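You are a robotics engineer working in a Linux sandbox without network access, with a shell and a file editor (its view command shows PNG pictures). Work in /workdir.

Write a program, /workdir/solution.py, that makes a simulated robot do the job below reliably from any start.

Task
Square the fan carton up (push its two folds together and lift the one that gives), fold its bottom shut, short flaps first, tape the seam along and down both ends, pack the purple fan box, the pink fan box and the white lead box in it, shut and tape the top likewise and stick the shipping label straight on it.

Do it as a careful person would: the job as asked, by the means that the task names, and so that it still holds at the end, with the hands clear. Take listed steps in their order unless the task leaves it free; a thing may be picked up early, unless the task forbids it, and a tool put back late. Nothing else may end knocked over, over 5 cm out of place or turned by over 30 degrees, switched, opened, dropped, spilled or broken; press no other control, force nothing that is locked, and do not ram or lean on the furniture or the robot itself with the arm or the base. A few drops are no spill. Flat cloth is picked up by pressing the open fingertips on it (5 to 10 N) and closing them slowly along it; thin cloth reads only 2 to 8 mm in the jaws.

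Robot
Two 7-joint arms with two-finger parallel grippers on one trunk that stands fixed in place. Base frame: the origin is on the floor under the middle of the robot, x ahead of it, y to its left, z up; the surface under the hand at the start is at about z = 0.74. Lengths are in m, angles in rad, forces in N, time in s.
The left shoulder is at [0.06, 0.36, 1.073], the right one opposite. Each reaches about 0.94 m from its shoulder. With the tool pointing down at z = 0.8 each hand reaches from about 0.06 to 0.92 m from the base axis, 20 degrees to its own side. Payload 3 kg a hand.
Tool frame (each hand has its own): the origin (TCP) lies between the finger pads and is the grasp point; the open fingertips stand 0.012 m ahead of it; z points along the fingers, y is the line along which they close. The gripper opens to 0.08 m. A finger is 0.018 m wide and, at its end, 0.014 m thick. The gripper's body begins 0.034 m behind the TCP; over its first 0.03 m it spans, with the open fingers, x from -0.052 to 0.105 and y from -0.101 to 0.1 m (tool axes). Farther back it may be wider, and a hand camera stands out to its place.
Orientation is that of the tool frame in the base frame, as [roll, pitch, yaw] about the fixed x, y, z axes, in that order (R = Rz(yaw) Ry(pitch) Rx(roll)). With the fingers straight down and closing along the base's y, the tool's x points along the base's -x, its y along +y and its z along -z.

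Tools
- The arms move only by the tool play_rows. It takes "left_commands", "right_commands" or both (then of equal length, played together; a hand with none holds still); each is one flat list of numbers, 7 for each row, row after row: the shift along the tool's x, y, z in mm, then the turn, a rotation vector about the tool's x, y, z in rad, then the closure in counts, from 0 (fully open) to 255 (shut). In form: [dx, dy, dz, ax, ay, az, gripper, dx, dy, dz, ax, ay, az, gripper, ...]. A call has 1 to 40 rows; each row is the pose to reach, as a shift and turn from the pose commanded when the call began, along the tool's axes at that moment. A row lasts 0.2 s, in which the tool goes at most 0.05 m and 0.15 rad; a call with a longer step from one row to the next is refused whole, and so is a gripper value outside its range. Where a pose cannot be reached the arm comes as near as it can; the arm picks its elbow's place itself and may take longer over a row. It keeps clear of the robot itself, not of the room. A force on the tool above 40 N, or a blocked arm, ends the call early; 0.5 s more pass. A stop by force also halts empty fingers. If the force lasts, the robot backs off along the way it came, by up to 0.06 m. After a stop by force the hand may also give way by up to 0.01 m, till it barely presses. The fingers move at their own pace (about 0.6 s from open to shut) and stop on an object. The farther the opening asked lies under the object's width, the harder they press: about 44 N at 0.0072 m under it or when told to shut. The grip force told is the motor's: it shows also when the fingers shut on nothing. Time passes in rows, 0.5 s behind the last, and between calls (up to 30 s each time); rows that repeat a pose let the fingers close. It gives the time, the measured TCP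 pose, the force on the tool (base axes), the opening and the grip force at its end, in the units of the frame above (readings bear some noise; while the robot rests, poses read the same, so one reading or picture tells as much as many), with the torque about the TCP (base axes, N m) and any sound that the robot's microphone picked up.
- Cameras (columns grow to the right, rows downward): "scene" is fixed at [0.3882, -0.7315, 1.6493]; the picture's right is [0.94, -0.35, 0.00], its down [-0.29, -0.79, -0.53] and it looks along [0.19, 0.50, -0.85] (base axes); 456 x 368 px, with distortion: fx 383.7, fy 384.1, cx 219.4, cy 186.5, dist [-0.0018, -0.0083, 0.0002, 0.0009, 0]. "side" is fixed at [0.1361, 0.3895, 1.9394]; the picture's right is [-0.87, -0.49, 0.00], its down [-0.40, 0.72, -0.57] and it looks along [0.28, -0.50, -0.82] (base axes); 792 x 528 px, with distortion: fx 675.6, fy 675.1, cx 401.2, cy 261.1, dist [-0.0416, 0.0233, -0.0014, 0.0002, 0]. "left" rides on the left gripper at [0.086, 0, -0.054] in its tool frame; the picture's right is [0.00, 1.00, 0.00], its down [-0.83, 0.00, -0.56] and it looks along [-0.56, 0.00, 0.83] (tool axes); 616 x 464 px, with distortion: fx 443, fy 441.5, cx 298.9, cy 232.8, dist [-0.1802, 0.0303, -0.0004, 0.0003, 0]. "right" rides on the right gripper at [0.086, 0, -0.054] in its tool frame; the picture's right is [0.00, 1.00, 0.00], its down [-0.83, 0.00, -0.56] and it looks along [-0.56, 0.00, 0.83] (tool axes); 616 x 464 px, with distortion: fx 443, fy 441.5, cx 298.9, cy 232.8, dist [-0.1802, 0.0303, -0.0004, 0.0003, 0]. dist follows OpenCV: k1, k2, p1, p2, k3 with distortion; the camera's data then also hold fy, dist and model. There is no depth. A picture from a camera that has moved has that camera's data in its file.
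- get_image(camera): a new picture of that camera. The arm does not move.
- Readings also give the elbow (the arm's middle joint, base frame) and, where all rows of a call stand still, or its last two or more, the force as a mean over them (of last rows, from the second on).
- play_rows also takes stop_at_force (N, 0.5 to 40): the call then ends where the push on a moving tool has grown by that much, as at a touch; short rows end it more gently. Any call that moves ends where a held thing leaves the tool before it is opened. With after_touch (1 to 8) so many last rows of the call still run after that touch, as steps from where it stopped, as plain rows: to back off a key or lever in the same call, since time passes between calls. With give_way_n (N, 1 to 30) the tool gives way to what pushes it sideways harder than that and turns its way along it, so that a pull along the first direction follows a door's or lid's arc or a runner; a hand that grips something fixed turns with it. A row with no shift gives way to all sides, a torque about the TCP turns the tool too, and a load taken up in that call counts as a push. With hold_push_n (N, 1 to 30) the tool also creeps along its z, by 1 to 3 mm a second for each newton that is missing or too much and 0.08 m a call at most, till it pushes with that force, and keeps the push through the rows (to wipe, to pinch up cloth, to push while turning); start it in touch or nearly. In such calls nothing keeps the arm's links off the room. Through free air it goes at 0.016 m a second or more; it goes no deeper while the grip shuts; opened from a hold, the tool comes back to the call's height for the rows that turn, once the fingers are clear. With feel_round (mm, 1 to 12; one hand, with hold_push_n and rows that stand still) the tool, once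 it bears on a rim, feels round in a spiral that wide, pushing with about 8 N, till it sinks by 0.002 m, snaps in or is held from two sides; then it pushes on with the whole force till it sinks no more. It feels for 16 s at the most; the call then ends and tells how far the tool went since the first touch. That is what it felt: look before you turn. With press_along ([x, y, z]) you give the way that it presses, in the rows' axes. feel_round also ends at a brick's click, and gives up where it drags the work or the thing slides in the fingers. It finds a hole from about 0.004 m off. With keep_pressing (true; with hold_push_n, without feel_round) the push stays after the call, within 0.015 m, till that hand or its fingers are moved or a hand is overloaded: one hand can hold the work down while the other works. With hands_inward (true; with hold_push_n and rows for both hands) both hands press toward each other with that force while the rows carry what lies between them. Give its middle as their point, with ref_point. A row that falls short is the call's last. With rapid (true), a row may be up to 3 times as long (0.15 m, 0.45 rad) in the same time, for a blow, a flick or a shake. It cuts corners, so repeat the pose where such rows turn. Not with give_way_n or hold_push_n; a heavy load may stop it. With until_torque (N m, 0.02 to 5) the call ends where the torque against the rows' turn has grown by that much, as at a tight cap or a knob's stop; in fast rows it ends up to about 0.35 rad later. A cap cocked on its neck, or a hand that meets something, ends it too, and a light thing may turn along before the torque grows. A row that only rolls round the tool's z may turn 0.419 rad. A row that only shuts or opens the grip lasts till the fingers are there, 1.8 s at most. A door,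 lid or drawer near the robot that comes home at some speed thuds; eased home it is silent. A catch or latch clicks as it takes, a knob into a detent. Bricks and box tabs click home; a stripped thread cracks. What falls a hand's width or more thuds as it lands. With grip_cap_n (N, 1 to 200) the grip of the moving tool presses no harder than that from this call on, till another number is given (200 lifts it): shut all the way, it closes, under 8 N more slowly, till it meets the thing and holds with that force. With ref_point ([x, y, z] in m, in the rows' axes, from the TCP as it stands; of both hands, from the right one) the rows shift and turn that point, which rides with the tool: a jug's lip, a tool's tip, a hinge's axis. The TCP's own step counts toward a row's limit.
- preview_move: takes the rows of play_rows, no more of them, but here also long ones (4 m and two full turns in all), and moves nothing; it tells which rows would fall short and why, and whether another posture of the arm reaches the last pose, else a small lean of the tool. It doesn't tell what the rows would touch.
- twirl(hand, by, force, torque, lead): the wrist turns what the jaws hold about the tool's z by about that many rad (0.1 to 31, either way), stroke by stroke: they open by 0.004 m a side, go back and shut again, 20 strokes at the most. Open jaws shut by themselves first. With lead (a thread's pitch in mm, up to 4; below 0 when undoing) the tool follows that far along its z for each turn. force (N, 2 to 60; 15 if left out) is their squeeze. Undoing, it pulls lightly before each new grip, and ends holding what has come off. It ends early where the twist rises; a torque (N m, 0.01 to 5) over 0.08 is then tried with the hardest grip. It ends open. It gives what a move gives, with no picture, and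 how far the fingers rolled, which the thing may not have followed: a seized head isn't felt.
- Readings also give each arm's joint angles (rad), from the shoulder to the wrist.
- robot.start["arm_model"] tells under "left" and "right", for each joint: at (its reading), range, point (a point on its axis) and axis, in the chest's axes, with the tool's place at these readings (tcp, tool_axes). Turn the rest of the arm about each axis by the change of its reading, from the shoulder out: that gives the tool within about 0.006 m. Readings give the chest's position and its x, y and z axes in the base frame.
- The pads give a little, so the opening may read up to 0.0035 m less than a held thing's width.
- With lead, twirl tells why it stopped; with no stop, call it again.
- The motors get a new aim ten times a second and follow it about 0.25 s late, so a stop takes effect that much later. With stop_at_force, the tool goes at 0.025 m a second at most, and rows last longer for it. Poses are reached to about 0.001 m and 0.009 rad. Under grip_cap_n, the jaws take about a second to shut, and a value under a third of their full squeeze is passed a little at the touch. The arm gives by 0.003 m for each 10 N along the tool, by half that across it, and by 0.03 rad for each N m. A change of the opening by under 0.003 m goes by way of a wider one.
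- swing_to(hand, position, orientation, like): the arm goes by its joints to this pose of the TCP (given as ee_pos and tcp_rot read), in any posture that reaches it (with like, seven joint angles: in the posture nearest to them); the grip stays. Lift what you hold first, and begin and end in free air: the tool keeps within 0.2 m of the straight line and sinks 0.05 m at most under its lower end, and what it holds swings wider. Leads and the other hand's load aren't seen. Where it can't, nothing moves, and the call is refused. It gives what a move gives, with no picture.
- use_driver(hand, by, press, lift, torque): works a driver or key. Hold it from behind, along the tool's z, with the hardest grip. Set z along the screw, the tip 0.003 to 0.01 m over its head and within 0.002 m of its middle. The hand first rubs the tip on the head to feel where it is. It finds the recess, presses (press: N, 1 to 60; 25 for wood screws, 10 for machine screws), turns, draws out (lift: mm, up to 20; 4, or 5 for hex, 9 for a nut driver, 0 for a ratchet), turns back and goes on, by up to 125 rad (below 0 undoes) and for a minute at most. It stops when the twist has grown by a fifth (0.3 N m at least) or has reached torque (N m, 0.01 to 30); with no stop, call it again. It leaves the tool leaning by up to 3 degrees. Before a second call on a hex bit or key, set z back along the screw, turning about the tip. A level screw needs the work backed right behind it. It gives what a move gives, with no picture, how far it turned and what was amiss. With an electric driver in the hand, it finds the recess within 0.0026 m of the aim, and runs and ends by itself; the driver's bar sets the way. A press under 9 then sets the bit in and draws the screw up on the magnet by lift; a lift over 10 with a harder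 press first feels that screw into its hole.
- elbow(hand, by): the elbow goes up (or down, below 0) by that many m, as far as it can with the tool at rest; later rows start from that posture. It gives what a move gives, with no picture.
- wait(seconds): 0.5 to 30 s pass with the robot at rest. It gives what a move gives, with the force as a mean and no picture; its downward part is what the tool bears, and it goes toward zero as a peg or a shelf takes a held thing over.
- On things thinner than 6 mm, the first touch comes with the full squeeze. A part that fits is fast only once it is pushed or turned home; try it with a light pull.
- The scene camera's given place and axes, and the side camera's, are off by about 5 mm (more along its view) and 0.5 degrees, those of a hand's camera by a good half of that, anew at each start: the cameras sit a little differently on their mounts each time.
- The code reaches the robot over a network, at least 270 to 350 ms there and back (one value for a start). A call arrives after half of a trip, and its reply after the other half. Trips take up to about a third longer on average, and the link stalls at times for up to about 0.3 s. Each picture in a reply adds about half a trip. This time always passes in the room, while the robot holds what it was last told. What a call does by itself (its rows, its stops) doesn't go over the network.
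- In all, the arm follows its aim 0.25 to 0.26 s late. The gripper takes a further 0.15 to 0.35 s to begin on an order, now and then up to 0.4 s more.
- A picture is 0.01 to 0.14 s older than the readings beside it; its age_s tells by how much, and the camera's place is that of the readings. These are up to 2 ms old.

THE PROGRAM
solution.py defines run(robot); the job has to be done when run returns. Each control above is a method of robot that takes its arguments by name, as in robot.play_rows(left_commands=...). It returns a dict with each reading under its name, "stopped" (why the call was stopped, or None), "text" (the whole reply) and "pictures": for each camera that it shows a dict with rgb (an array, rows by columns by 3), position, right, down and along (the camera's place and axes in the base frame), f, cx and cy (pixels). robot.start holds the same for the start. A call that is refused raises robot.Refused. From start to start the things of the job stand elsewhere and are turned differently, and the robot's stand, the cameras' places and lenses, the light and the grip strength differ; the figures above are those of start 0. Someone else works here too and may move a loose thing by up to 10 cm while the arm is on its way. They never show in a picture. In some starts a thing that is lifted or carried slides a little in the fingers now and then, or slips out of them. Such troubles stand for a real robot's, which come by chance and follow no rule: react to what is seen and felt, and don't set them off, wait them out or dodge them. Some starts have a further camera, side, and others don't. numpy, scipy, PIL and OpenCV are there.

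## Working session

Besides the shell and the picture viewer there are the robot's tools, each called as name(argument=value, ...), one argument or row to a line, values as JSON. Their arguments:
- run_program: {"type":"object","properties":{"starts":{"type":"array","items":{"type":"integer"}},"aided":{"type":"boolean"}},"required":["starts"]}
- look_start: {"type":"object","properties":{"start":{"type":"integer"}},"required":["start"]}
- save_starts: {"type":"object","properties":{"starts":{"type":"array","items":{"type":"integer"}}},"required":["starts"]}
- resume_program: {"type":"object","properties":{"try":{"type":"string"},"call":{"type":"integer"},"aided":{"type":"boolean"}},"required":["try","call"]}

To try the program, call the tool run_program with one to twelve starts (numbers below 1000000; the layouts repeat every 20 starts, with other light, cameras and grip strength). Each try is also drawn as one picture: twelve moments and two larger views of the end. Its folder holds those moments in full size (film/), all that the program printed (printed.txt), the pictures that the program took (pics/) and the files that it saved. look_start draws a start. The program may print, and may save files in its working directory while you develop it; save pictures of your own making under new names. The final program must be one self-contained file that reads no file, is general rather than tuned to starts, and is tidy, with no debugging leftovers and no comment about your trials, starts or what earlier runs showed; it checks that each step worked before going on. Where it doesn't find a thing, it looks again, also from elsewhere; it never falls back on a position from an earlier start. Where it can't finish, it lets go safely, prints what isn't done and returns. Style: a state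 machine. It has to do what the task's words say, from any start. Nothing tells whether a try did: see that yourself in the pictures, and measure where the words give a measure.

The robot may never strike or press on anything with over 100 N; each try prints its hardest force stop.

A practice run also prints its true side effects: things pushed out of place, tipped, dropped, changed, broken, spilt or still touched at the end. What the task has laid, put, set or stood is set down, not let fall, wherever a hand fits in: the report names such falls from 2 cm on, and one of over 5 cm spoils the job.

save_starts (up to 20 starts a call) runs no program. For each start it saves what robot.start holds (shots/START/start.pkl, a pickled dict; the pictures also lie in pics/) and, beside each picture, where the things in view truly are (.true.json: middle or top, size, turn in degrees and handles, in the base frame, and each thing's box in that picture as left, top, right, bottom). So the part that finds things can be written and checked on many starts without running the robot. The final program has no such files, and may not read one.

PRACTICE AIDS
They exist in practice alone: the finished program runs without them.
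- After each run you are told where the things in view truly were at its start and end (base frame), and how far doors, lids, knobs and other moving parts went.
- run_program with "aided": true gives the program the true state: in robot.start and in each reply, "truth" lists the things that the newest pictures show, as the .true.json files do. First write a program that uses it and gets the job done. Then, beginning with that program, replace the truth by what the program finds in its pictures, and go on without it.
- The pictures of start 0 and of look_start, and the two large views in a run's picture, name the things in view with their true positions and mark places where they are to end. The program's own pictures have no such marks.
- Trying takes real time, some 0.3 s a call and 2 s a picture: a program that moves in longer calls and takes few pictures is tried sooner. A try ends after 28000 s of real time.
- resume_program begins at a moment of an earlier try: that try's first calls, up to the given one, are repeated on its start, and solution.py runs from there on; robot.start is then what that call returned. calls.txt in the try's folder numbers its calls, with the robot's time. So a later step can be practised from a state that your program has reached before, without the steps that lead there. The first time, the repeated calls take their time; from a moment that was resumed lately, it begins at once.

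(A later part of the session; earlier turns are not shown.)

```bash
cd /workdir && cat things.py && sed -n 1,420p job.py
```

```text
# ---------------------------------------------------------------------------
# The things of the job. The place of one that lies on the table is (x, y, bearing).
# ---------------------------------------------------------------------------

TABLE = 0.74
LENGTH, WIDTH = 0.24, 0.20      # of the carton's panels
HALF_LENGTH, HALF_WIDTH = 0.1218, 0.1018    # from its middle to the middle of the card
CARD = 0.0035
OUTER_LENGTH, OUTER_WIDTH = HALF_LENGTH + CARD / 2, HALF_WIDTH + CARD / 2
WALL, FLAP = 0.094, 0.10        # between the short flaps' hinges; from hinge to tip
RIM_UPSIDE_DOWN, RIM_UPRIGHT = 0.198, 0.0998    # height of the short flaps' hinges
LONG_HINGE = 0.004              # the long flaps' hinges, over those of the short ones
LID = LONG_HINGE + CARD / 2     # the face of the shut long flaps, likewise
FLAT_HALF = (LENGTH + WIDTH) / 2
# How far the near, far, left and right flap are folded in; those that were let go half way have sprung back.
OPEN, SHUT, SPRUNG = (0, 0, 0, 0), (), [(88, 88, 40, 0), (88, 88, 40, 40)]

ROLL, ROLLER = 0.055, 0.0135    # radii of the gun's roll of tape and of its roller
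ROLLER_FROM_ROLL = np.array([0.107, -0.060, 0.029])     # from under the roll's middle, as the gun lies
GUN_GRIP = pose((-0.178, 0.033, 0), np.diag([-1.0, 1, -1]))     # the tool, in the roller's frame
HANDLE_WIDTH = 0.022
GRIP_STIFFNESS = 25             # N m for each radian that the gun is twisted in the jaws
HANDLE_END = (0.119, 0, 0)      # in the tool's frame
GUN_NOSE, GUN_TAIL = 0.121, -0.19   # from the roll's middle

BOXES = {'purple': (0.178, 0.054, 0.076), 'pink': (0.178, 0.054, 0.076), 'white': (0.10, 0.04, 0.04)}
LABEL_LENGTH, LABEL_WIDTH, FEEDER_HEIGHT = 0.114, 0.092, 0.075


def cuboid(low, high):
    return np.array([(x, y, z) for z in (low[2], high[2]) for x in (low[0], high[0]) for y in (low[1], high[1])])


def block(length, width, top, foot=0):
    return cuboid((-length / 2, -width / 2, foot), (length / 2, width / 2, top))


def disc(radius, height):
    return np.array([heading(angle) * radius + Z * height for angle in range(0, 360, 15)])


def lying(place):
    return pose((place[0], place[1], TABLE), axes(Z, heading(place[2])))


def alike(place, another, distance, angle):
    return norm((place - another) / [distance, distance, angle]) < 1


HANDLE = cuboid((GUN_TAIL, -0.038, 0.016), (-0.059, -0.016, 0.044))
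BARE_HANDLE = block(0.118, 0.023, 0.033, 0.005)     # what shows of it when the gun lies wrongly
HANDLE_TO_ROLL = 0.131          # from the middle of that
# The convex parts with which each thing takes up room on the table; the label's is its feeder.
BULK = {'gun': [HANDLE, disc(ROLL, 0), cuboid((0, -0.074, 0), (GUN_NOSE, -0.03, 0))],
        'label': [cuboid((-0.086, -0.06, 0), (0.057, 0.06, 0))],
        **{name: [block(*size)] for name, size in BOXES.items()}}
LABEL_WAY = cuboid((0.05, -0.05, 0), (0.22, 0.035, 0))     # what the hand needs ahead of the feeder


def rim_points(parts, place):
    """Points every few millimetres round the footprints of these parts."""
    points = []
    for part in parts:
        ring = cv2.convexHull(placed(part, lying(place))[:, :2].astype(np.float32))[:, 0]
        points += [np.linspace(a, b, int(norm(b - a) / 0.005) + 2) for a, b in zip(ring, np.roll(ring, -1, axis=0))]
    return np.vstack(points)


class Carton:
    """A standing carton. `end` points along the seam towards the robot, `side` across it to the right."""

    def __init__(self, x, y, direction, corner, rim):
        self.place, self.rim = np.array([x, y, direction, corner]), rim
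        self.middle, self.direction, self.corner = np.array([x, y, TABLE]), direction, corner
        self.end, self.side = heading(direction), heading(direction + corner)

    def point(self, along, across, up):
        """A point by its distances from the middle of the rim."""
        return self.middle + along * self.end + across * self.side + (self.rim + up) * Z

    def towards(self, goal, share):
        """The carton on its way to another place."""
        return Carton(*(self.place + (goal.place - self.place) * share), goal.rim)

    def walls(self):
        return np.array([self.point(*corner) for corner in block(2 * OUTER_LENGTH, 2 * OUTER_WIDTH, LID, -self.rim)])

    def flaps(self, angles):
        """The near, far, left and right flap, each folded in by its angle."""
        near, far, left, right = angles
        short = [[self.point(sign * (HALF_LENGTH - r * sin(angle)), across, r * cos(angle))
                  for r in (0, FLAP) for across in (-WIDTH / 2, WIDTH / 2)] for sign, angle in ((1, near), (-1, far))]
        long = [[self.point(along, sign * (HALF_WIDTH - r * sin(angle)), LONG_HINGE + r * cos(angle))
                 for r in (0, FLAP) for along in (-LENGTH / 2, LENGTH / 2)] for sign, angle in ((-1, left), (1, right))]
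        return list(np.array(short + long))

    def room(self, points, spots=None):
        """How far the nearest of these points is from its footprint, or from the area between spots (along, across)."""
        corners = self.walls() if spots is None else np.array([self.point(*spot, 0) for spot in spots])
        ring = cv2.convexHull(corners[:, :2].astype(np.float32))
        return min(-cv2.pointPolygonTest(ring, (float(x), float(y)), True) for x, y in points)


# ---------------------------------------------------------------------------
# The job
# ---------------------------------------------------------------------------

TAPE_DOWN = 0.051               # how far the tape goes down each end
FIRST_LEAN = -7                 # the gun leans ahead: at first so little that its frame clears the carton's edge,
TOP_LEAN = -15                  # then by this much,
END_LEANS = (-66, -60, -54, -48)    # on the last wall as far as the arm allows, for the jaws bear little twist,
CUT_LEAN = -35                  # and at last so little that its blade meets that wall
LABEL_OFFSET = 0.049            # from the seam to the label's middle
BOX_END = {'purple': -1, 'pink': 1, 'white': 0}  # where each box goes: far end, near end, middle
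ROOMY = 0.475                   # from the right shoulder to the carton's middle
CLAMP_ROOM = [(-0.02, -0.1), (0.02, -0.1), (-0.02, -0.19), (0.02, -0.19)]   # what the left hand needs to set it down,
ROLLER_ROOM = [(-0.12, 0), (-0.15, -0.03), (-0.15, 0.03)]       # what the gun needs beside the far wall,
POKING_ROOM = [(-0.12, -0.08), (-0.195, -0.075), (-0.205, -0.10), (-0.195, -0.12)]     # and the left hand if it pokes there
CLAMP_HEIGHT = 0.018            # from the clamping fingertips to the carton's open end
BOX_SQUEEZE = 20                # newtons; the boxes do not bear the full grip
SQUARING = 'square the carton up'
TRIES = 6                       # how often a state is entered for one step of the job
AFTER_FAILURE = {'make_room': 'survey', 'turn_over': 'check_turned', 'pack': 'check_box', 'recover_gun': 'check_tape',
                 **dict.fromkeys(('stand_up', 'square', 'fold_short', 'fold_long'), 'check_standing'),
                 **dict.fromkeys(('fetch_gun', 'start_tape', 'run_tape', 'end_tape', 'return_gun'), 'recover_gun'),
                 **dict.fromkeys(('face_feeder', 'label'), 'check_label')}      # any other state is tried again


def chain(stages):
    return [p for stage in stages.values() for p in stage]


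def together(*stages):
    """Paths for both hands, from lists of (left, right) poses."""
    return dict(zip(HANDS, map(list, zip(*[pair for stage in stages for pair in stage]))))


def fingertip_on(point, normal, turn, half_span=FINGER_THICKNESS):
    """The pose in which the fingertips just touch a plane, right over a point of it."""
    standoff = FINGER_WIDTH / 2 * abs(normal @ turn[:, 0]) + half_span * abs(normal @ turn[:, 1])
    return pose(point + normal * standoff, turn, at=(0, 0, TIP))


def flap_face(hinge, inward, angle, radius):
    """A point on the outer face of a flap that is folded in by `angle`, and that face's normal."""
    normal = sin(angle) * Z - cos(angle) * inward
    return hinge + radius * (sin(angle) * inward + cos(angle) * Z) + normal * CARD / 2, normal


def raking(hinge, inward, angle, radius, turn):
    """An open, upright hand that straddles a flap, with the edge of its outer pad on it."""
    outer = -np.sign(turn[:, 1] @ inward) * WIDE_OPEN / 2
    return pose(flap_face(hinge, inward, angle, radius)[0], turn, at=(0, outer, TIP))


def clamping(middle, direction, roll, pitch, up, gap):
    """Open fingertips on both long walls, rolled about the line between them, the wrists raised by `pitch`."""
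    across, poses = heading(direction + 90), []
    for sign in (-1, 1):
        flat = pose(middle + Z * up + sign * across * (OUTER_WIDTH + gap), rotation(across, roll) @ axes(-sign * across, -Z), (0, 0, TIP))
        edge = flat[:3, 3] + flat[:3, 2] * TIP + Z * FINGER_WIDTH / 2
        poses.append(turned(flat, np.cross(sign * across, Z), pitch, edge))
    return poses


def require(condition, complaint):
    if not condition:
        raise Trouble(complaint)


class Job:
    """Each state is a method that does one step, checks it, and returns the next state."""

    def __init__(self, robot):
        self.hands = Hands(robot)
        self.eyes = Eyes(robot, self.hands)
        self.to_do = [SQUARING, 'shut and tape the bottom', *('pack the %s box' % name for name in BOXES),
                      'shut and tape the top', 'stick the label on']
        self.to_pack = list(BOXES)
        self.carton = self.gun_home = None
        self.gun_grip, self.handle_widths, self.end_lean, self.weight = GUN_GRIP, None, None, None
        self.holding_down = False   # whether the left hand keeps the flaps shut
        self.put_down = None        # how to be rid of what the hands carry

    # ----- finding things and room -----

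    def survey(self):
        self.eyes.survey()
        if self.gun_home is None:
            self.gun_home = self.eyes.places['gun']
        return self.make_room

    def find_carton(self, guess, flaps=OPEN):
        found, _ = self.eyes.carton(guess, flaps)
        require(found, 'the carton is not standing as it should')
        self.carton = found

    def footprints(self, *names):
        """Points round these things, or else round all that stands on the table beside the carton."""
        return np.vstack([rim_points(BULK[name], self.eyes.places[name]) for name in names or ('gun', 'label', *self.to_pack)])

    def places_along(self, rim, direction, corner, nearest, wished, farthest, leftmost=-0.12):
        """Places for the carton in a row from the middle to the right, at an x that suits the table."""
        x = np.clip(wished, self.eyes.edge + nearest, self.eyes.edge + farthest)
        return [Carton(x, y, direction(x, y), corner, rim) for y in np.arange(leftmost, -0.42, -0.005)]

    def station(self, rim):
        """A free place where both arms can fold and tape. The seam points at the right shoulder, or past it."""
        others, shoulder = self.footprints(), self.hands.arms['right'].shoulder

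        def direction(x, y):
            way = shoulder[:2] - (x, y)
            return bearing(way) % 360 + np.interp(norm(way), [ROOMY - 1e-6, ROOMY, 0.51, 0.62], [16, 7, 0, -13])

        def merit(carton):
            x, y, _ = carton.middle
            distance = min(norm(shoulder[:2] - (x, max(y, shoulder[1]))), ROOMY)
            areas = [None] if rim > RIM_UPRIGHT else [None, ROLLER_ROOM, POKING_ROOM][:2 + (distance < ROOMY)]
            room = min(carton.room(others, spots) for spots in areas)
            return min(room, 0.02), distance, x, -abs(y - np.interp(x, [0.42, 0.52], [-0.04, -0.14]))

        reaches = np.arange(0.228 if self.to_pack else 0.178, 0.13, -0.014)
        carton = max((option for reach in reaches for option in self.places_along(rim, direction, 90, 0.135, 0.54, reach, -0.04)), key=merit)
        self.hands.home['right'] = (0.48, min(-0.46, carton.middle[1] - 0.30), 1.38)
        return carton

    def packers(self, carton, name):
        """The hands that can pick this box up beside the carton and reach into it."""
        place = self.eyes.places[name]
        if carton.room(rim_points([block(0.08, 0.204, 0), block(0.26, 0.03, 0)], place)) < 0.015:
            return []
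        return [hand for hand in HANDS if all(norm(p[:2] - self.hands.arms[hand].shoulder[:2]) < 0.77 for p in (place, carton.middle))]

    def packing_place(self):
        """A free place in line with the table, from which as many of the next boxes as can be are packed."""
        c, tall = self.carton, self.footprints('label', *(name for name in self.to_pack if BOX_END[name]))
        others = self.footprints() if self.to_pack else np.vstack([self.footprints(), self.label_way()])

        def merit(goal):
            if c.rim == goal.rim:
                room = min(c.towards(goal, share).room(tall) for share in (0.3, 0.5, 0.7))
            else:
                room = goal.room(tall, CLAMP_ROOM)
            return min(goal.room(others), room + 0.018, 0.03), *[bool(self.packers(goal, name)) for name in self.to_pack]

        return max(self.places_along(RIM_UPRIGHT, lambda x, y: 180, 90, 0.13, 0.46, 0.21), key=merit)

    def close_in(self, name, paths_of, clear_of=()):
        """Bring hands to a thing, looking on the way whether it is still there.

        `paths_of(place)` gives each hand's path: where it looks from, where it waits close by, and what follows.
        """
        hands, eyes = self.hands, self.eyes
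        doubted, confirmed = np.full(3, np.inf), False
        for _ in range(6):
            last = eyes.places[name]
            paths = paths_of(last)
            hands.prepare(clear_of, **paths)
            if not eyes.spot(name, eyes.shoot(*paths), last, 0.13, 40, 0.8) and not confirmed:
                eyes.search(list(paths)[-1], last, name)
                confirmed = alike(eyes.places[name], last, 0.008, 3)
            elif alike(eyes.places[name], last, 0.025, 8):
                paths = paths_of(eyes.places[name])
                hands.move(**{hand: path[1] for hand, path in paths.items()}, speed=0.15)
                if eyes.unmoved(name, eyes.shoot(*paths)) or alike(eyes.places[name], doubted, 0.004, 2):
                    return paths
                doubted, confirmed = eyes.places[name], False
                hands.move(**{hand: path[0] for hand, path in paths.items()})
        raise Trouble('cannot get to: %s' % name)

    def make_room(self):
        """Shift the gun, if it leaves the hand no room beside the flat carton's right fold."""
        places = self.eyes.places
        out, along = (self.footprints('gun') - places['flat'][:2]).dot(lying(places['flat'])[:2, :2]).T
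        shift = (np.interp(abs(along), [0.11, 0.12, 0.16, 0.17], [0.031, 0.012, 0.012, -1]) + FLAT_HALF - out).max()
        if shift > 0.003:
            self.take_gun()
            self.put_gun(places['gun'] + heading(places['flat'][2]) * (shift + 0.006))
        return self.stand_up

    # ----- squaring up -----

    def standing_up(self, place, push=0.0115, hold=0.003):
        """Both hands' poses in each stage of opening the flat carton and standing it on its top flaps.

        The left hand comes down over the carton and steps off it, which shoves aside a box that is in its way.
        Each hand aims past its fold: by `push` to make the carton give, and by `hold` to carry it.
        """
        right = heading(place[2])
        foot = lying(place)[:3, 3] + right * (LENGTH - FLAT_HALF)

        def folds(corner, squeeze):
            """Where the folds are, and how the hands lean, when the carton is opened by `corner` on its lowest edge."""
            front = np.degrees(np.arctan2(WIDTH * sin(corner), LENGTH + WIDTH * cos(corner)))
            front *= np.interp(corner, [24, 70], [0, 1])
            end = corner - front
            margin = 0.002 * sin(corner / 2) - squeeze
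            left_fold = foot - right * (LENGTH * cos(front) + margin + np.interp(corner, [24, 50], [0.0015, 0]))
            right_fold = foot + right * (WIDTH * cos(end) + margin)
            return (left_fold + Z * (LENGTH * sin(front) + 0.003), np.interp(end, [24, 45, 80], [-16, 5, 50]),
                    right_fold + Z * (WIDTH * sin(end) + np.interp(corner, [24, 90], [-0.002, 0.002])), front - 12)

        def grips(left_fold, left_lean, right_fold, right_lean):
            edge = (-FINGER_WIDTH / 2, 0, TIP)
            return (pose(left_fold, leaning(-right, left_lean, -right), edge),
                    pose(right_fold, leaning(right, right_lean, right), edge))

        def opened(*stages):
            return [grips(*folds(*stage)) for stage in stages]

        beside = opened((2, -0.008))
        left_fold, left_lean, right_fold, right_lean = folds(135, hold)
        levelled = [grips(left_fold + Z * 0.07 * s, left_lean + (90 - left_lean) * s,
                          right_fold + Z * 0.07 * s, right_lean + (90 - right_lean) * s) for s in (0.25, 0.5, 0.75, 1)]
        axle = (left_fold + right_fold) / 2 + Z * 0.07
        carry = (self.carton.middle - axle) * [1, 1, 0]
        swivel = wrap(self.carton.direction + 47 - place[2])
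        rolled = [[shifted(turned(turned(p, right, -90 * s, axle), Z, swivel * s, axle), carry * s) for p in levelled[-1]]
                  for s in np.linspace(0, 1, 7)[1:]]
        return dict(above=[[shifted(p, Z * height) for p in beside[0]] for height in (0.26, 0.10)],
                    beside=[(shifted(beside[0][0], Z * 0.018 + right * inside), shifted(beside[0][1], Z * 0.018))
                            for inside in (0.022, -0.002)] + beside,
                    pushed=opened((2, push)),
                    started=opened((4, push), (7, push), (12, push - 0.001), (17, push - 0.0025), (24, push - 0.005), (30, 0.004)),
                    raised=opened((36, 0.002), *[(corner, 0) for corner in np.linspace(42, 132, 16)], (135, hold)),
                    levelled=levelled,
                    rolled=rolled,
                    lowered=[[shifted(p, Z * (TABLE + 0.16 - axle[2])) for p in rolled[-1]]])

    def stand_up(self):
        hands = self.hands
        across = heading(-92)
        others = np.vstack([self.footprints(), self.footprints('label', 'purple', 'pink') + across[:2] * 0.12])
        options = self.places_along(RIM_UPSIDE_DOWN, lambda x, y: 221, 115, 0.13, 0.52, 0.18)
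        self.carton = max(options, key=lambda option: min(option.room(others), 0.035))
        hands.opening.update(left=0.04, right=0.04)
        self.close_in('flat', lambda place: together(*self.standing_up(place).values()))
        place, push, hold = self.eyes.places['flat'], 0.0115, 0.003
        inward = dict(left=heading(place[2]), right=-heading(place[2]))

        def play(stage, **options):
            hands.move(**together(self.standing_up(place, push, hold)[stage]), **options)

        play('beside', speed=0.06)
        play('pushed', speed=0.02, dwell=3)
        push += hands.bear(32, 0.008, **inward)
        play('started', speed=0.025)
        play('raised', speed=0.06, dwell=3)
        hold += hands.bear(7, 0.006, **inward)
        self.put_down = self.lower_carton
        play('levelled', speed=0.06, spin=0.4)
        play('rolled', speed=0.08, spin=0.4)
        play('lowered', speed=0.06)
        hands.touch(2, left=-Z * 0.016, right=-Z * 0.016)
        self.put_down = None
        hands.shift(left=-across * 0.035 + Z * 0.01, right=across * 0.035 + Z * 0.01, speed=0.025)
        hands.shift(left=-across * 0.04 + Z * 0.03, right=across * 0.04 + Z * 0.03, speed=0.04)
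        hands.shift(left=-across * 0.03 + Z * 0.1, right=across * 0.03 + Z * 0.1)
        return self.check_standing

    def check_standing(self):
        eyes = self.eyes
        found, flaps = eyes.carton(self.carton, OPEN, *SPRUNG)
        if self.to_do[0] == SQUARING and (not found or eyes.spot('flat', eyes.latest, eyes.places['flat'], 0.15, 40, 0.8)):
            return self.survey
        require(found, 'the carton is not standing as it should')
        self.carton = found
        if flaps is OPEN or self.to_do[0] == SQUARING:
            return self.square
        self.hands.go_home('right')
        return self.fold_long

    def lower_carton(self):
        drop = min(self.hands.aim[hand][2, 3] for hand in HANDS) - TABLE - 0.03
        self.hands.touch(3, **{hand: -Z * max(drop, 0.001) for hand in HANDS})

    def carry_carton(self, goal):
        """Pinch both long flaps of the open carton, and set it down square at another place."""
        hands, start = self.hands, self.carton
        nearer = np.interp(goal.middle[0], [0.5, 0.64], [0, 0.02])

        def pinches(share, lift):
            c = start.towards(goal, share)
            return [pose(c.point(along, across, LONG_HINGE + FLAP - 0.025 + lift), axes(-Z, c.end), (0, 0, TIP))
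                    for along, across in ((nearer - 0.088, -HALF_WIDTH), (nearer + 0.088, HALF_WIDTH))]

        way = [pinches(share, 0.01) for share in np.linspace(0, 1, 7)]
        hands.opening.update(left=0.05, right=0.05)
        hands.prepare(**together([pinches(0, 0.05), pinches(0, 0)], way, [pinches(1, 0)]))
        hands.move(*pinches(0, 0), speed=0.1)
        hands.grip(left=0, right=0)
        require(all(hands.holds(hand, CARD) for hand in HANDS), 'the flaps were missed')
        self.put_down = self.lower_carton
        hands.move(**together(way), speed=0.08, spin=0.35, dwell=3)
        hands.move(*pinches(1, 0), speed=0.04)
        self.put_down, self.carton = None, goal
        hands.grip(left=0.04, right=0.04)
        hands.shift(left=Z * 0.04, right=Z * 0.04)
        self.find_carton(goal)

    def square(self):
        goal = self.station(self.carton.rim)
        for _ in range(3):
            self.carry_carton(goal)
            if abs(self.carton.corner - 90) < 3:
                break
        require(abs(self.carton.corner - 90) < 6, 'the carton is not square')
        self.to_do = [step for step in self.to_do if step != SQUARING]
        return self.fold_short

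    # ----- folding -----

    def fold_short(self):
        """The left hand pokes one short flap in; the right one rakes the other in, and ends holding both down."""
        hands, c = self.hands, self.carton
        end = -c.end if wrap(c.direction - bearing(hands.arms['right'].shoulder - c.middle)) > 11.5 else c.end

        def poking(angle, away=0):
            """The hand lies over the carton's corner, its narrow side up."""
            radius, aslant = (np.interp(angle, [0, 90], ends) for ends in ((0.045, 0.027), (45, 37)))
            point, normal = flap_face(c.point(0, -0.03, 0) + end * HALF_LENGTH, -end, angle, radius)
            turn = leaning(end * cos(aslant) - c.side * sin(aslant), 64, -end * sin(aslant) - c.side * cos(aslant))
            return fingertip_on(point + normal * away, normal, turn)

        hinge = c.point(0, 0.021, 0) - end * HALF_LENGTH
        anchor = turned(pose(hinge + Z * 0.076, axes(-Z, -c.side), (0, 0, TIP)), np.cross(Z, end), 14, hinge)
        poke = [poking(0, 0.02), *map(poking, (0, 15, 30, 45, 60, 75, 85, 92))]
        rake = [raking(hinge, end, angle, 0.074, leaning(end, np.interp(angle, [0, 60], [14, 0]), -c.side))
                for angle in (0, 15, 30, 45, 60, 75, 88, 98)]
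        leant = turned(rake[-1], c.end, -32, c.point(0, 0.021 + FINGER_WIDTH / 2, 0))
        drawn_back = shifted(poke[-1], Z * 0.02 + end * 0.04)
        drawn_back = [drawn_back, shifted(drawn_back, Z * 0.12 - c.side * 0.05)]

        hands.opening.update(left=0, right=WIDE_OPEN)
        hands.prepare(left=[shifted(poke[0], Z * 0.08 - c.side * 0.06), *poke, *poke[-1:] * len(rake), *drawn_back],
                      right=[anchor @ pose(-Z * 0.05), *[anchor] * len(poke), *rake, leant])
        hands.move(right=anchor, speed=0.1)
        hands.grip(right=0)
        require(hands.holds('right', CARD), 'a short flap was missed')
        hands.move(left=poke[0])
        hands.move(left=poke, speed=0.05)
        hands.grip(right=WIDE_OPEN)
        hands.move(right=rake, speed=0.07)
        hands.move(left=drawn_back, right=leant, speed=0.1)
        return self.fold_long

    def fold_long(self):
        """Fold the long flaps over the short ones; the left hand ends holding them all down."""
        hands, c = self.hands, self.carton

        def poking(angle, away=0):
            point, normal = flap_face(c.point(0.088, -HALF_WIDTH, LONG_HINGE), c.side, angle, 0.068)
            return fingertip_on(point + normal * away, normal, leaning(-c.side, 38, -c.side))

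        poke = [shifted(poking(0, 0.02), Z * 0.09), poking(0, 0.02), *map(poking, range(0, 91, 15))]
        lean = np.interp(norm((c.middle - hands.arms['right'].shoulder)[:2]), [0.52, 0.64], [24, 0])
        hinge = c.point(-0.094, HALF_WIDTH, LONG_HINGE + FINGER_WIDTH / 2 * sin(lean))
        rake = [raking(hinge, -c.side, angle, np.interp(angle, [0, 45, 90], [0.075, 0.07, HALF_WIDTH - 0.04]), leaning(-c.end, lean, c.end))
                for angle in (0, 15, 30, 45, 60, 75, 85, 90)]
        rake[:0] = [shifted(rake[0], c.side * 0.052 + Z * up) for up in (0.05, 0)]
        beside, straddle, aside = self.holds()
        lifted = [shifted(poke[-1], Z * 0.03), shifted(straddle, Z * 0.03)]

        hands.opening.update(left=0, right=WIDE_OPEN)
        hands.prepare(left=poke, later=[*lifted, straddle, aside, beside], clear_of=rake[-1:] + self.tape_path(END_LEANS[-1])[1:-1])
        hands.move(left=poke[1], speed=0.12)
        hands.move(left=poke[1:], speed=0.06)
        if hands.aim['right'][2, 3] < c.point(0, 0, FLAP)[2]:
            drawn_out = shifted(hands.aim['right'], Z * 0.022 + c.side * 0.018)
            hands.move(right=[drawn_out, shifted(drawn_out, Z * 0.113 + c.side * 0.012)], speed=0.1)
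        hands.prepare(right=rake, clear_of=[*lifted, straddle])
        hands.move(right=rake[1], speed=0.15)
        hands.move(right=rake[1:], speed=0.07)
        hands.shift(right=-Z * 0.002, speed=0.02)
        hands.move(left=lifted)
        hands.grip(left=WIDE_OPEN)
        hands.move(left=shifted(straddle, -Z * 0.002), speed=0.04, dwell=2)
        hands.shift(right=Z * 0.05 + c.side * 0.01, dwell=2)
        hands.bear(13, 0.012, left=-Z)
        hands.shift(right=Z * 0.05 + c.side * 0.12)
        self.carton = self.eyes.seam(c)
        self.holding_down = True
        return self.fetch_gun

    def holds(self):
        """The left hand beside the carton; its open fingertips on both long flaps; on the left one, off the tape's way."""
        c = self.carton
        straddle, aside = (fingertip_on(c.point(along, across, LID), Z, leaning(side, lean, side), 0.054) for along, across, side, lean
                           in ((0.06, 0.007, heading(c.direction - 60), 30), (0.03, -0.07, -c.side, 22)))
        return shifted(aside, Z * 0.08 - c.side * 0.06), straddle, aside

    # ----- taping -----

    @staticmethod
    def gun_path(place):
        grip = lying(place) @ pose(ROLLER_FROM_ROLL) @ GUN_GRIP
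        return {'right': [grip @ pose((0.03, 0, -0.26)), shifted(grip, Z * 0.07), grip]}

    def take_gun(self):
        hands = self.hands
        hands.opening['right'] = 0.056
        grip = self.close_in('gun', self.gun_path)['right'][-1]
        hands.move(right=grip, speed=0.06)
        hands.grip(right=0)
        require(hands.holds('right', HANDLE_WIDTH), 'the tape gun was missed')
        self.put_down, self.handle_widths = self.withdraw_gun, self.eyes.handle_widths()
        hands.shift(right=Z * 0.08, speed=0.06)
        hands.arms['right'].overhang = HANDLE_END

    def put_gun(self, place):
        hands = self.hands
        _, above, grip = self.gun_path(place)['right']
        if norm(step_between(hands.aim['right'], above)[0]) > 0.1:
            hands.move(right=self.gun_aloft(), speed=0.15, spin=0.5)
            hands.prepare(right=[above, grip])
        hands.move(right=[above, shifted(grip, Z * 0.02)], speed=0.1)
        hands.touch(5, right=-Z * 0.03)
        hands.grip(right=0.052)
        self.put_down, self.eyes.places['gun'] = None, place
        hands.arms['right'].overhang = CAMERA
        hands.shift(right=Z * 0.08)
```

```bash
cd /workdir && sed -n 421,854p job.py
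```

```text
    def withdraw_gun(self):
        """Take the gun off whatever it touches and put it back, if it is still in the hand."""
        hands = self.hands
        if hands.gap('right') > HANDLE_WIDTH / 2:
            hands.shift(right=np.clip(hands.force('right') * 0.003, -0.012, 0.012) * [1, 1, 0] + Z * 0.005, speed=0.04)
            hands.shift(right=Z * 0.1, speed=0.08)
            self.put_gun(self.gun_home)

    def fetch_gun(self):
        self.take_gun()
        return self.start_tape

    def gun_pose(self, along, up, lean):
        """The tool, when the roller is at this place on the seam and the handle leans back by `lean`."""
        c = self.carton
        return pose(c.point(along, 0, LID + up), rotation(c.side, -lean) @ axes(c.side, -Z)) @ self.gun_grip

    def gun_aloft(self):
        """The tool at home, with the gun hanging down from it and the handle's end clear of the forearm."""
        side = heading(min(self.carton.direction, 195) + 90)
        return pose(self.hands.home['right'], rotation(side, -TOP_LEAN) @ axes(side, -Z) @ GUN_GRIP[:3, :3], WRIST)

    def tape_path(self, end_lean):
        out = OUTER_LENGTH + ROLLER
        stages = ((-out - 0.010, 0.04, TOP_LEAN), (-out - 0.010, -TAPE_DOWN, FIRST_LEAN), (-out, 0, TOP_LEAN),
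                  (-0.03, ROLLER, TOP_LEAN), (OUTER_LENGTH, ROLLER, -30), (out, -0.012, end_lean), (out, -TAPE_DOWN, end_lean),
                  (out + 0.02, -0.045, CUT_LEAN), (out + 0.025, -0.02, -30), (out + 0.03, 0.06, -10))
        return [self.gun_aloft(), *(self.gun_pose(*stage) for stage in stages), self.gun_aloft()]

    def feel_wall(self, along, up, lean):
        """Bring the roller from this place against an end wall. Tells where along the seam it then is."""
        hands = self.hands
        inward = -np.sign(along) * self.carton.end
        hands.move(right=self.gun_pose(along, up, lean), speed=0.06, spin=0.3, dwell=3)
        lever = np.cross(self.carton.point(along, 0, LID + up) - hands.aim['right'][:3, 3], -inward)
        idle, stiffness = hands.torque('right'), GRIP_STIFFNESS / (lever @ lever)

        def push():
            """The torque tells a small push best; but there is none if the roller sticks."""
            return max((hands.torque('right') - idle) @ lever / (lever @ lever), -hands.force('right') @ inward - 2)

        gone = hands.bear(2, 0.028, push, stiffness, right=inward)
        return along - np.sign(along) * (gone - 2 / stiffness)

    def roll_on_wall(self, along, *stages):
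        """Roll through these heights and leans, with the wrist twisted as if the wall were so much farther inward.

        The jaws give beyond some torque, which keeps the push even.
        """
        for up, lean, beyond in stages:
            tool = self.gun_pose(along - np.sign(along) * 0.002, up, lean)
            lever = np.cross(self.carton.point(along, 0, LID + up) - tool[:3, 3], -np.sign(along) * self.carton.end)
            self.hands.move(right=turned(tool, lever, np.degrees(beyond / norm(lever)), tool[:3, 3]), speed=0.025, spin=0.2, dwell=2)

    def rips(self):
        """How often the tape has been heard coming off the roll, once in every 3 cm, since it last snapped."""
        return ' '.join(self.hands.heard).split('snap')[-1].count('rip')

    def start_tape(self):
        """Stick the tape's end on the far wall and roll it up to the edge."""
        hands = self.hands
        self.gun_grip = GUN_GRIP
        self.end_lean = min(END_LEANS, key=lambda lean: hands.plan(right=self.tape_path(lean))['right'][2] + lean / 12)
        path = self.tape_path(self.end_lean)
        hands.go_home('right')
        hands.move(right=path[0], speed=0.1, spin=0.4)
        hands.prepare(right=path)
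        hands.move(right=path[1], dwell=2)
        pivot = handle_pivot(self.handle_widths, self.eyes.handle_widths())
        require(abs(pivot) < 8, 'the tape gun has slid in the fingers')
        self.gun_grip = GUN_GRIP @ pose(turn=rotation(Y, -pivot * (pivot > 1.1)))
        if self.holding_down:
            hands.bear(13, 0.012, left=-Z)
        hands.move(right=self.tape_path(self.end_lean)[1:3], speed=0.08, dwell=3)
        self.weight = hands.force('right')[2]
        for firmness in (1, 1.4, 1.8):
            hands.heard.clear()
            wall = self.feel_wall(-OUTER_LENGTH - ROLLER - 0.008, -TAPE_DOWN, FIRST_LEAN)
            self.roll_on_wall(wall, (-TAPE_DOWN, FIRST_LEAN, 0.007 * firmness), (-0.034, -10, 0.009 * firmness),
                              (-0.012, TOP_LEAN, 0.011 * firmness))
            if self.rips() > 1:
                break
            hands.move(right=self.gun_pose(wall - 0.012, -0.012, TOP_LEAN), speed=0.04)
        require(self.rips(), 'the tape did not take')
        c = self.carton
        self.carton = Carton(*c.point(wall + OUTER_LENGTH + ROLLER, 0, 0)[:2], c.direction, c.corner, c.rim)
        return self.run_tape

    def run_tape(self):
        """Roll the tape along the seam; half way, the left hand steps aside."""
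        hands = self.hands

        def roll(depth, *stages):
            for along, lean in stages:
                hands.move(right=self.gun_pose(along, ROLLER - depth, lean), speed=0.04, spin=0.3, dwell=2)
                depth += hands.bear(8, 0.025, lambda: hands.force('right')[2] - self.weight, right=-Z)
            return depth

        hands.move(right=[self.gun_pose(-OUTER_LENGTH - ROLLER + 0.007, 0, TOP_LEAN),
                          self.gun_pose(-OUTER_LENGTH - ROLLER + 0.010, 0.012, TOP_LEAN)], speed=0.03)
        sunk = roll(0, (-OUTER_LENGTH + 0.008, TOP_LEAN), (-0.07, TOP_LEAN), (-0.03, TOP_LEAN))
        require(self.rips() > 3, 'the tape did not follow the seam')
        if self.holding_down:
            aside = self.holds()[-1]
            hands.move(left=[shifted(hands.aim['left'], Z * 0.03), shifted(aside, Z * 0.03), aside], dwell=2)
            hands.bear(14, 0.012, left=-Z)
        roll(sunk, (0.05, -18), (OUTER_LENGTH - 0.008, -28))
        return self.end_tape

    def end_tape(self):
        """Roll the tape down the near wall and cut it."""
        hands, lean = self.hands, self.end_lean
        off_wall = OUTER_LENGTH + ROLLER + 0.007
        hands.move(right=[self.gun_pose(OUTER_LENGTH + 0.014, 0.011, -38), self.gun_pose(off_wall, -0.003, lean)], speed=0.03, spin=0.3)
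        hands.heard.clear()
        for firmness in (1, 1.4, 1.8):
            wall = self.feel_wall(off_wall, -0.012, lean)
            self.roll_on_wall(wall, (-0.012, lean, 0.006 * firmness), (-0.032, lean, 0.008 * firmness), (-TAPE_DOWN, lean, 0.01 * firmness))
            if self.rips() > 1:
                break
            hands.move(right=self.gun_pose(off_wall, -TAPE_DOWN, lean), speed=0.04)
        self.roll_on_wall(wall, (-TAPE_DOWN, CUT_LEAN, 0.004))
        hands.move(right=self.tape_path(lean)[-4:-1], speed=0.06, spin=0.4)
        require('snap' in hands.heard, 'the tape was not cut')
        if self.holding_down:
            hands.move(left=[shifted(hands.aim['left'], Z * 0.04), self.holds()[0]])
            self.holding_down = False
        hands.park('left')
        return self.return_gun

    def return_gun(self):
        self.put_gun(self.gun_home)
        return self.check_tape

    def recover_gun(self):
        """Find the gun wherever it has got to, and lay it in its place again."""
        attitude = self.eyes.gun_attitude()
        if attitude != 'upright':
            {'on edge': self.topple_gun, 'overturned': self.flip_gun}[attitude]()
            return self.recover_gun
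        if not self.holding_down and not alike(self.eyes.places['gun'], self.gun_home, 0.03, 15):
            self.take_gun()
            self.put_gun(self.gun_home)
        return self.check_tape

    def topple_gun(self):
        """Tip the gun off its edge, by the top of its roll."""
        place = self.eyes.places['handle']
        turn = axes(-Z, heading(180 + wrap(place[2], 180)))
        stroke = [pose(placed((HANDLE_TO_ROLL, aside, up), lying(place)), turn, (0, 0, TIP))
                  for aside, up in ((-0.065, 0.2), (-0.065, 0.09), (0.02, 0.1), (0.02, 0.2))]
        self.hands.opening['right'] = 0
        self.hands.prepare(right=stroke)
        self.hands.move(right=stroke[1:], speed=0.06)

    def flip_gun(self):
        """Raise the gun by the end of its handle till it hangs in the fingers, turn it round, and lay it down again."""
        hands, goal = self.hands, (np.clip(self.gun_home[0] - 0.074, 0.445, 0.585), self.gun_home[1] - 0.112, 45)

        def raised(place, height, angle, lean, camera):
            """The hand on the handle's end, which lay at this height before the gun was raised on its nose."""
            back = -heading(place[2])
            nose, tail = placed([(GUN_NOSE, 0, 0), (GUN_TAIL + 0.017, 0, height)] + X * HANDLE_TO_ROLL, lying(place))
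            return pose(nose + rotation(np.cross(back, Z), angle) @ (tail - nose), leaning(back, lean, camera * back))

        def lifting(place):
            pinch, slanted = raised(place, 0.02, 0, -15, 1), raised(place, 0.02, 45, 0, 1)
            return {'right': [shifted(pinch, Z * 0.27), shifted(pinch, Z * 0.1), pinch, slanted, shifted(slanted, Z * 0.11)]}

        lay = [raised(goal, 0.03, angle, 0.42 * angle, -1) for angle in (88, 70, 55, 40, 25, 12, 4)]
        lay[:1] = shifted(lay[0], Z * 0.05), shifted(lay[0], Z * 0.012)
        hands.opening['right'] = 0.056
        pinch, *lift = self.close_in('handle', lifting)['right'][2:]
        hands.move(right=pinch, speed=0.06)
        hands.grip(right=0, squeeze=14)
        require(hands.holds('right', HANDLE_WIDTH), 'the tape gun was missed')
        self.eyes.places['gun'] = self.gun_home
        hands.move(right=lift, speed=0.08)
        hands.prepare(right=lay)
        hands.move(right=lay[1:], speed=0.06)
        hands.touch(4, right=-Z * 0.025)
        hands.grip(right=0.052)
        hands.shift(right=Z * 0.1)

    def check_tape(self):
        if self.holding_down:
            return self.fetch_gun
        self.find_carton(self.carton, SHUT)
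        if not self.eyes.taped(self.carton):
            return self.fetch_gun
        self.to_do.pop(0)
        return self.turn_over if self.to_pack else self.face_feeder

    # ----- turning over -----

    def carry_clamped(self, goal, holds):
        """Clamp the shut carton, take it through these holds (middle, direction, roll, pitch) and set it down at the goal."""
        hands = self.hands
        approach = [clamping(*holds[0], up, 0.015) for up in (0.13, 0)]
        carried = [clamping(*hold, 0, -0.004) for hold in holds[:-1]] + [clamping(*holds[-1], 0.008, -0.004)]
        released = [clamping(*holds[-1], up, gap) for up, gap in ((0, 0.012), (0.03, 0.03), (0.16, 0.05))]

        hands.opening.update(left=WIDE_OPEN, right=WIDE_OPEN)
        hands.prepare(**together(approach, carried, released))
        hands.move(**together(approach), speed=0.12)
        hands.move(*carried[0], speed=0.025, dwell=2)
        across = heading(holds[0][1] + 90)
        require((hands.force('right') - hands.force('left')) @ across > 6, 'the carton is not clamped')
        self.put_down = self.lower_carton
        hands.move(**together(carried), speed=0.07, spin=0.45)
        hands.touch(3, left=-Z * 0.016, right=-Z * 0.016)
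        self.put_down, self.carton = None, goal
        hands.move(**together(released), speed=0.08)

    def turn_over(self):
        c, goal = self.carton, self.packing_place()
        start, end = c.point(0, 0, CLAMP_HEIGHT - WALL), goal.point(0, 0, -CLAMP_HEIGHT)
        aloft = np.array([*end[:2], TABLE + 0.225])
        lifted = [(start + (aloft - start) * [s, s, 1], c.direction + (goal.direction - c.direction) * s, 0, 45 * (1 - s * s))
                  for s in np.linspace(0, 1, 11)]
        rolled = [(aloft, goal.direction, roll, 0) for roll in np.linspace(0, -180, 13)[1:]]
        lowered = [(aloft + (end - aloft) * s, goal.direction, -180, 31 * min(1, 2 * s)) for s in np.linspace(0, 1, 7)[1:]]
        self.carry_clamped(goal, [(start, c.direction, 0, 45), *lifted, *rolled, *lowered])
        return self.check_turned

    def check_turned(self):
        upright = self.carton.rim == RIM_UPRIGHT
        self.find_carton(self.carton, OPEN if upright else SHUT)
        return self.pack if upright else self.turn_over

    # ----- packing -----

    def packing(self, name, place, flip, camera):
        """The stages of putting a box in the carton, across it, with the camera to the left (-1) or right (1).

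        The hand only fits in the middle. From there a fan box is shoved towards its end: by rolling the open hand,
        then with shut fingers behind it, and at last by opening them.
        """
        c, towards = self.carton, BOX_END[name]
        length, width, height = BOXES[name]
        grip = height - (0.022 if towards else 0.011)
        hold = (min(0.02, length / 5), 0, TIP)
        floor, tallest = CARD / 2 - WALL, BOXES['pink'][2]
        pick = pose(lying(place)[:3, 3] + Z * grip, axes(-Z, heading(place[2] + flip)), hold)

        def carried(along, up):
            return pose(c.point(along * towards, 0, up), axes(-Z, camera * c.side), hold)

        def inside(along, up, roll, pad=0):
            """The fingertips, or the pad this far behind their middle, over the boxes' tops; the wrist rolled back."""
            turn = rotation(np.cross(c.end, Z), towards * roll) @ leaning(-camera * c.side, 10, camera * c.side)
            behind = -towards * np.sign(turn[:, 1] @ c.end) * pad
            return pose(c.point(along * towards, 0, floor + tallest + up), turn, (0, behind, TIP))

        over, rest = carried(0, FLAP + 0.025 + grip), floor + max(grip, tallest - 0.043)
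        stages = dict(reach=[pick @ pose((0.07, 0, -0.25)), shifted(pick, Z * 0.055)],
                      pick=[pick],
                      carry=[shifted(pick, Z * (over[2, 3] - pick[2, 3])), over],
                      lower=[carried(0, rest + 0.02)])
        if towards:
            pad = width / 2 + 0.005
            stages.update(shove=[inside(-pad, -0.016, 0, pad), inside(0.011, -0.013, 19, pad), inside(0.007, 0.012, 17, pad),
                                 inside(0, 0.014, 0)],
                          behind=[inside(-0.019, 0.008, -10)],
                          push=[inside(-0.019, -0.016, -10), inside(0.011, -0.016, 0)],
                          leave=[inside(0, -0.010, 0), carried(0, floor + tallest + 0.03), over])
        else:
            stages.update(leave=[over])
        return stages

    def pack(self):
        hands, name = self.hands, self.to_pack[0]
        width = BOXES[name][1]

        def put_back():
            if hands.gap(hand) > width / 2:
                high, above = stages['carry'][hand][0], stages['reach'][hand][-1]
                hands.move(**{hand: [shifted(hands.aim[hand], Z * (high - hands.aim[hand])[2, 3]), high, above]}, speed=0.1)
                hands.touch(3, **{hand: -Z * 0.06})

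        def path_of(place, flip, camera):
            require(self.packers(self.carton, name) or not packers, 'the %s box is no longer within easy reach' % name)
            return chain(self.packing(name, place, flip, camera))

        if not self.packers(self.carton, name):
            self.carry_carton(self.packing_place())
        packers = self.packers(self.carton, name)
        ways = product(packers or HANDS, (0, 180), (-1, 1))
        hand, flip, camera = min(ways, key=lambda way: hands.strain(way[0], path_of(self.eyes.places[name], *way[1:])))
        hands.park(other(hand))
        hands.opening[hand] = width + 0.02
        self.close_in(name, lambda place: {hand: path_of(place, flip, camera)})
        stages = {key: {hand: stage} for key, stage in self.packing(name, self.eyes.places[name], flip, camera).items()}
        hands.move(**stages['pick'], speed=0.05)
        hands.grip(**{hand: 0}, squeeze=BOX_SQUEEZE)
        require(hands.holds(hand, width), 'the %s box was missed' % name)
        self.put_down = put_back
        hands.move(**stages['carry'], speed=0.15)
        require(not hands.move(**stages['lower'], speed=0.025, stop_at_force=8), 'the %s box does not go in' % name)
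        hands.touch(3, **{hand: -Z * (0.028 if BOX_END[name] else 0.022)})
        self.put_down = None
        hands.grip(**{hand: width + 0.01})
        if BOX_END[name]:
            hands.move(**stages['shove'], speed=0.03, spin=0.3)
            hands.grip(**{hand: 0})
            hands.move(**stages['behind'], speed=0.04, dwell=2)
            require(not hands.touch(4, **{hand: -Z * 0.024}), 'the %s box was not shoved aside' % name)
            hands.move(**stages['push'], speed=0.03, spin=0.3)
            hands.grip(**{hand: 0.04})
            hands.grip(**{hand: 0.072})
            hands.grip(**{hand: 0.03})
        hands.move(**stages['leave'], speed=0.1)
        return self.check_box

    def check_box(self):
        name = self.to_pack[0]
        self.find_carton(self.carton)
        if self.eyes.inside(self.carton, name, BOX_END[name]):
            self.to_pack.pop(0)
            self.to_do.pop(0)
        return self.pack if self.to_pack else self.square

    # ----- labelling -----

    def face_feeder(self):
        """Move the carton where it is out of the way to the label, and where both hands have room at its near end."""
        c, goal = self.carton, self.packing_place()
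        if c.direction > 205 or c.room(self.label_way()) < 0.02:
            way = [c.towards(goal, share) for share in (0, *np.linspace(0, 1, 7), 1)]
            self.carry_clamped(goal, [(on.point(0, 0, -CLAMP_HEIGHT), on.direction, 0, 50) for on in way])
            self.find_carton(goal, SHUT)
        return self.label

    def label_way(self):
        return rim_points([LABEL_WAY], self.eyes.places['label'])

    def labelling(self, place, skew):
        """The stages in which the left hand peels the label off by its free end and lays it on a long flap, far end first."""
        c, free_end = self.carton, heading(place[2])

        def pinching(point, behind, pitch):
            """The fingertips on this point of a label that slopes down ahead, at an angle of `skew` to its length."""
            in_line = axes(-behind * cos(pitch) - Z * sin(pitch), np.cross(behind, Z))
            return pose(point, in_line @ rotation(Y, skew), (0, 0, TIP))

        def laying(angle, pitch, up=0):
            return pinching(c.point(-0.049 + 0.096 * cos(angle), -LABEL_OFFSET, LID + 0.096 * sin(angle) + up), c.end, pitch)

        pinch = pinching(lying(place)[:3, 3] + free_end * (LABEL_LENGTH / 2 - 0.015) + Z * (FEEDER_HEIGHT + 0.003), free_end, 36)
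        laid = laying(19, 46)
        return dict(reach=[shifted(pinch @ pose(-Z * 0.10), Z * 0.13), shifted(pinch, free_end * 0.04 + Z * 0.05)],
                    pinch=[shifted(pinch, free_end * 0.035), pinch],
                    peel=[shifted(pinch, Z * 0.105 - free_end * 0.037), shifted(pinch, Z * 0.17 - free_end * 0.02)],
                    carry=[laying(49, 36, 0.07), laying(49, 36, 0.01)],
                    lay=[laying(49, 36, 0.002), laying(40, 38), laying(30, 42), laid],
                    leave=[shifted(laid, c.end * 0.045), shifted(laid, c.end * 0.05 + Z * 0.06), shifted(laid, Z * 0.08 - c.side * 0.15)])

    def label(self):
        hands, eyes, c = self.hands, self.eyes, self.carton
        away = unit(c.side * 1.4 - c.end)
        dabs = [fingertip_on(c.point(along, -LABEL_OFFSET, LID + 0.008), Z, leaning(away, 26, away))
                for along in np.linspace(-0.044, 0.046, 6)]
        hands.opening.update(left=0.032, right=0)
        skew = min((0, 15, 30), key=lambda skew: hands.strain('left', chain(self.labelling(eyes.places['label'], skew))) + skew / 100)
        hands.park('right')
        self.close_in('label', lambda place: {'left': chain(self.labelling(place, skew))}, clear_of=dabs)
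        stages = self.labelling(eyes.places['label'], skew)
        hands.move(left=stages['pinch'], speed=0.05)
        hands.grip(left=0.010)
        hands.shift(left=Z * 0.010, speed=0.04)
        hands.grip(left=0)
        hands.move(left=stages['peel'], speed=0.04)
        hands.go_home('right')
        hands.move(left=stages['carry'], speed=0.12)
        hands.move(left=stages['lay'], speed=0.03)
        hands.prepare(right=[shifted(dabs[0], c.side * 0.12 + Z * 0.06), *dabs])
        for dab in dabs:
            hands.move(right=dab, speed=0.08)
            require(hands.touch(6, right=-Z * 0.018), 'the lid was not felt')
            hands.bear(12, 0.008, right=-Z)
            if dab is dabs[0]:
                hands.grip(left=0.024)
                hands.move(left=stages['leave'], speed=0.04)
                hands.go_home('left')
            hands.move(right=dab, speed=0.04)
        hands.shift(right=Z * 0.08)
        return self.check_label

    def check_label(self):
        self.find_carton(self.carton, SHUT)
        askew = self.eyes.label_on(self.carton, -LABEL_OFFSET)
        if askew is None:
            return self.face_feeder
        self.to_do = ['straighten the label'] if abs(askew) > 8 else []
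        return None

    # ----- after a failure -----

    def let_go(self):
        """Set down what is carried, and take the hands up and away; but not one that keeps the flaps shut."""
        hands = self.hands
        free = ['right'] if self.holding_down else HANDS
        hands.settle(*free)
        if self.put_down:
            self.put_down()
        self.put_down, hands.arms['right'].overhang = None, CAMERA
        hands.grip(**{hand: min(hands.gap(hand) + 0.016, WIDE_OPEN) for hand in free})
        hands.retreat(*free)


def attempt(action):
    """What the action returns, and whether it ran to its end."""
    try:
        return action(), True
    except Exception as trouble:
        print('  %s failed: %s' % (action.__name__, trouble))
        return None, False


def run(robot):
    job = Job(robot)
    state, entered = job.survey, Counter()
    while state and entered[state, job.to_do[0]] < TRIES:
        print(state.__name__)
        entered[state, job.to_do[0]] += 1
        following, worked = attempt(state)
        if not worked and any(attempt(job.let_go)[1] for _ in range(TRIES)):
            following = getattr(job, AFTER_FAILURE.get(state.__name__, state.__name__))
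        state = following
    if job.to_do:
        job.holding_down = False
        attempt(job.let_go)
    print('Not done: %s.' % '; '.join(job.to_do) if job.to_do else 'All done.')
```

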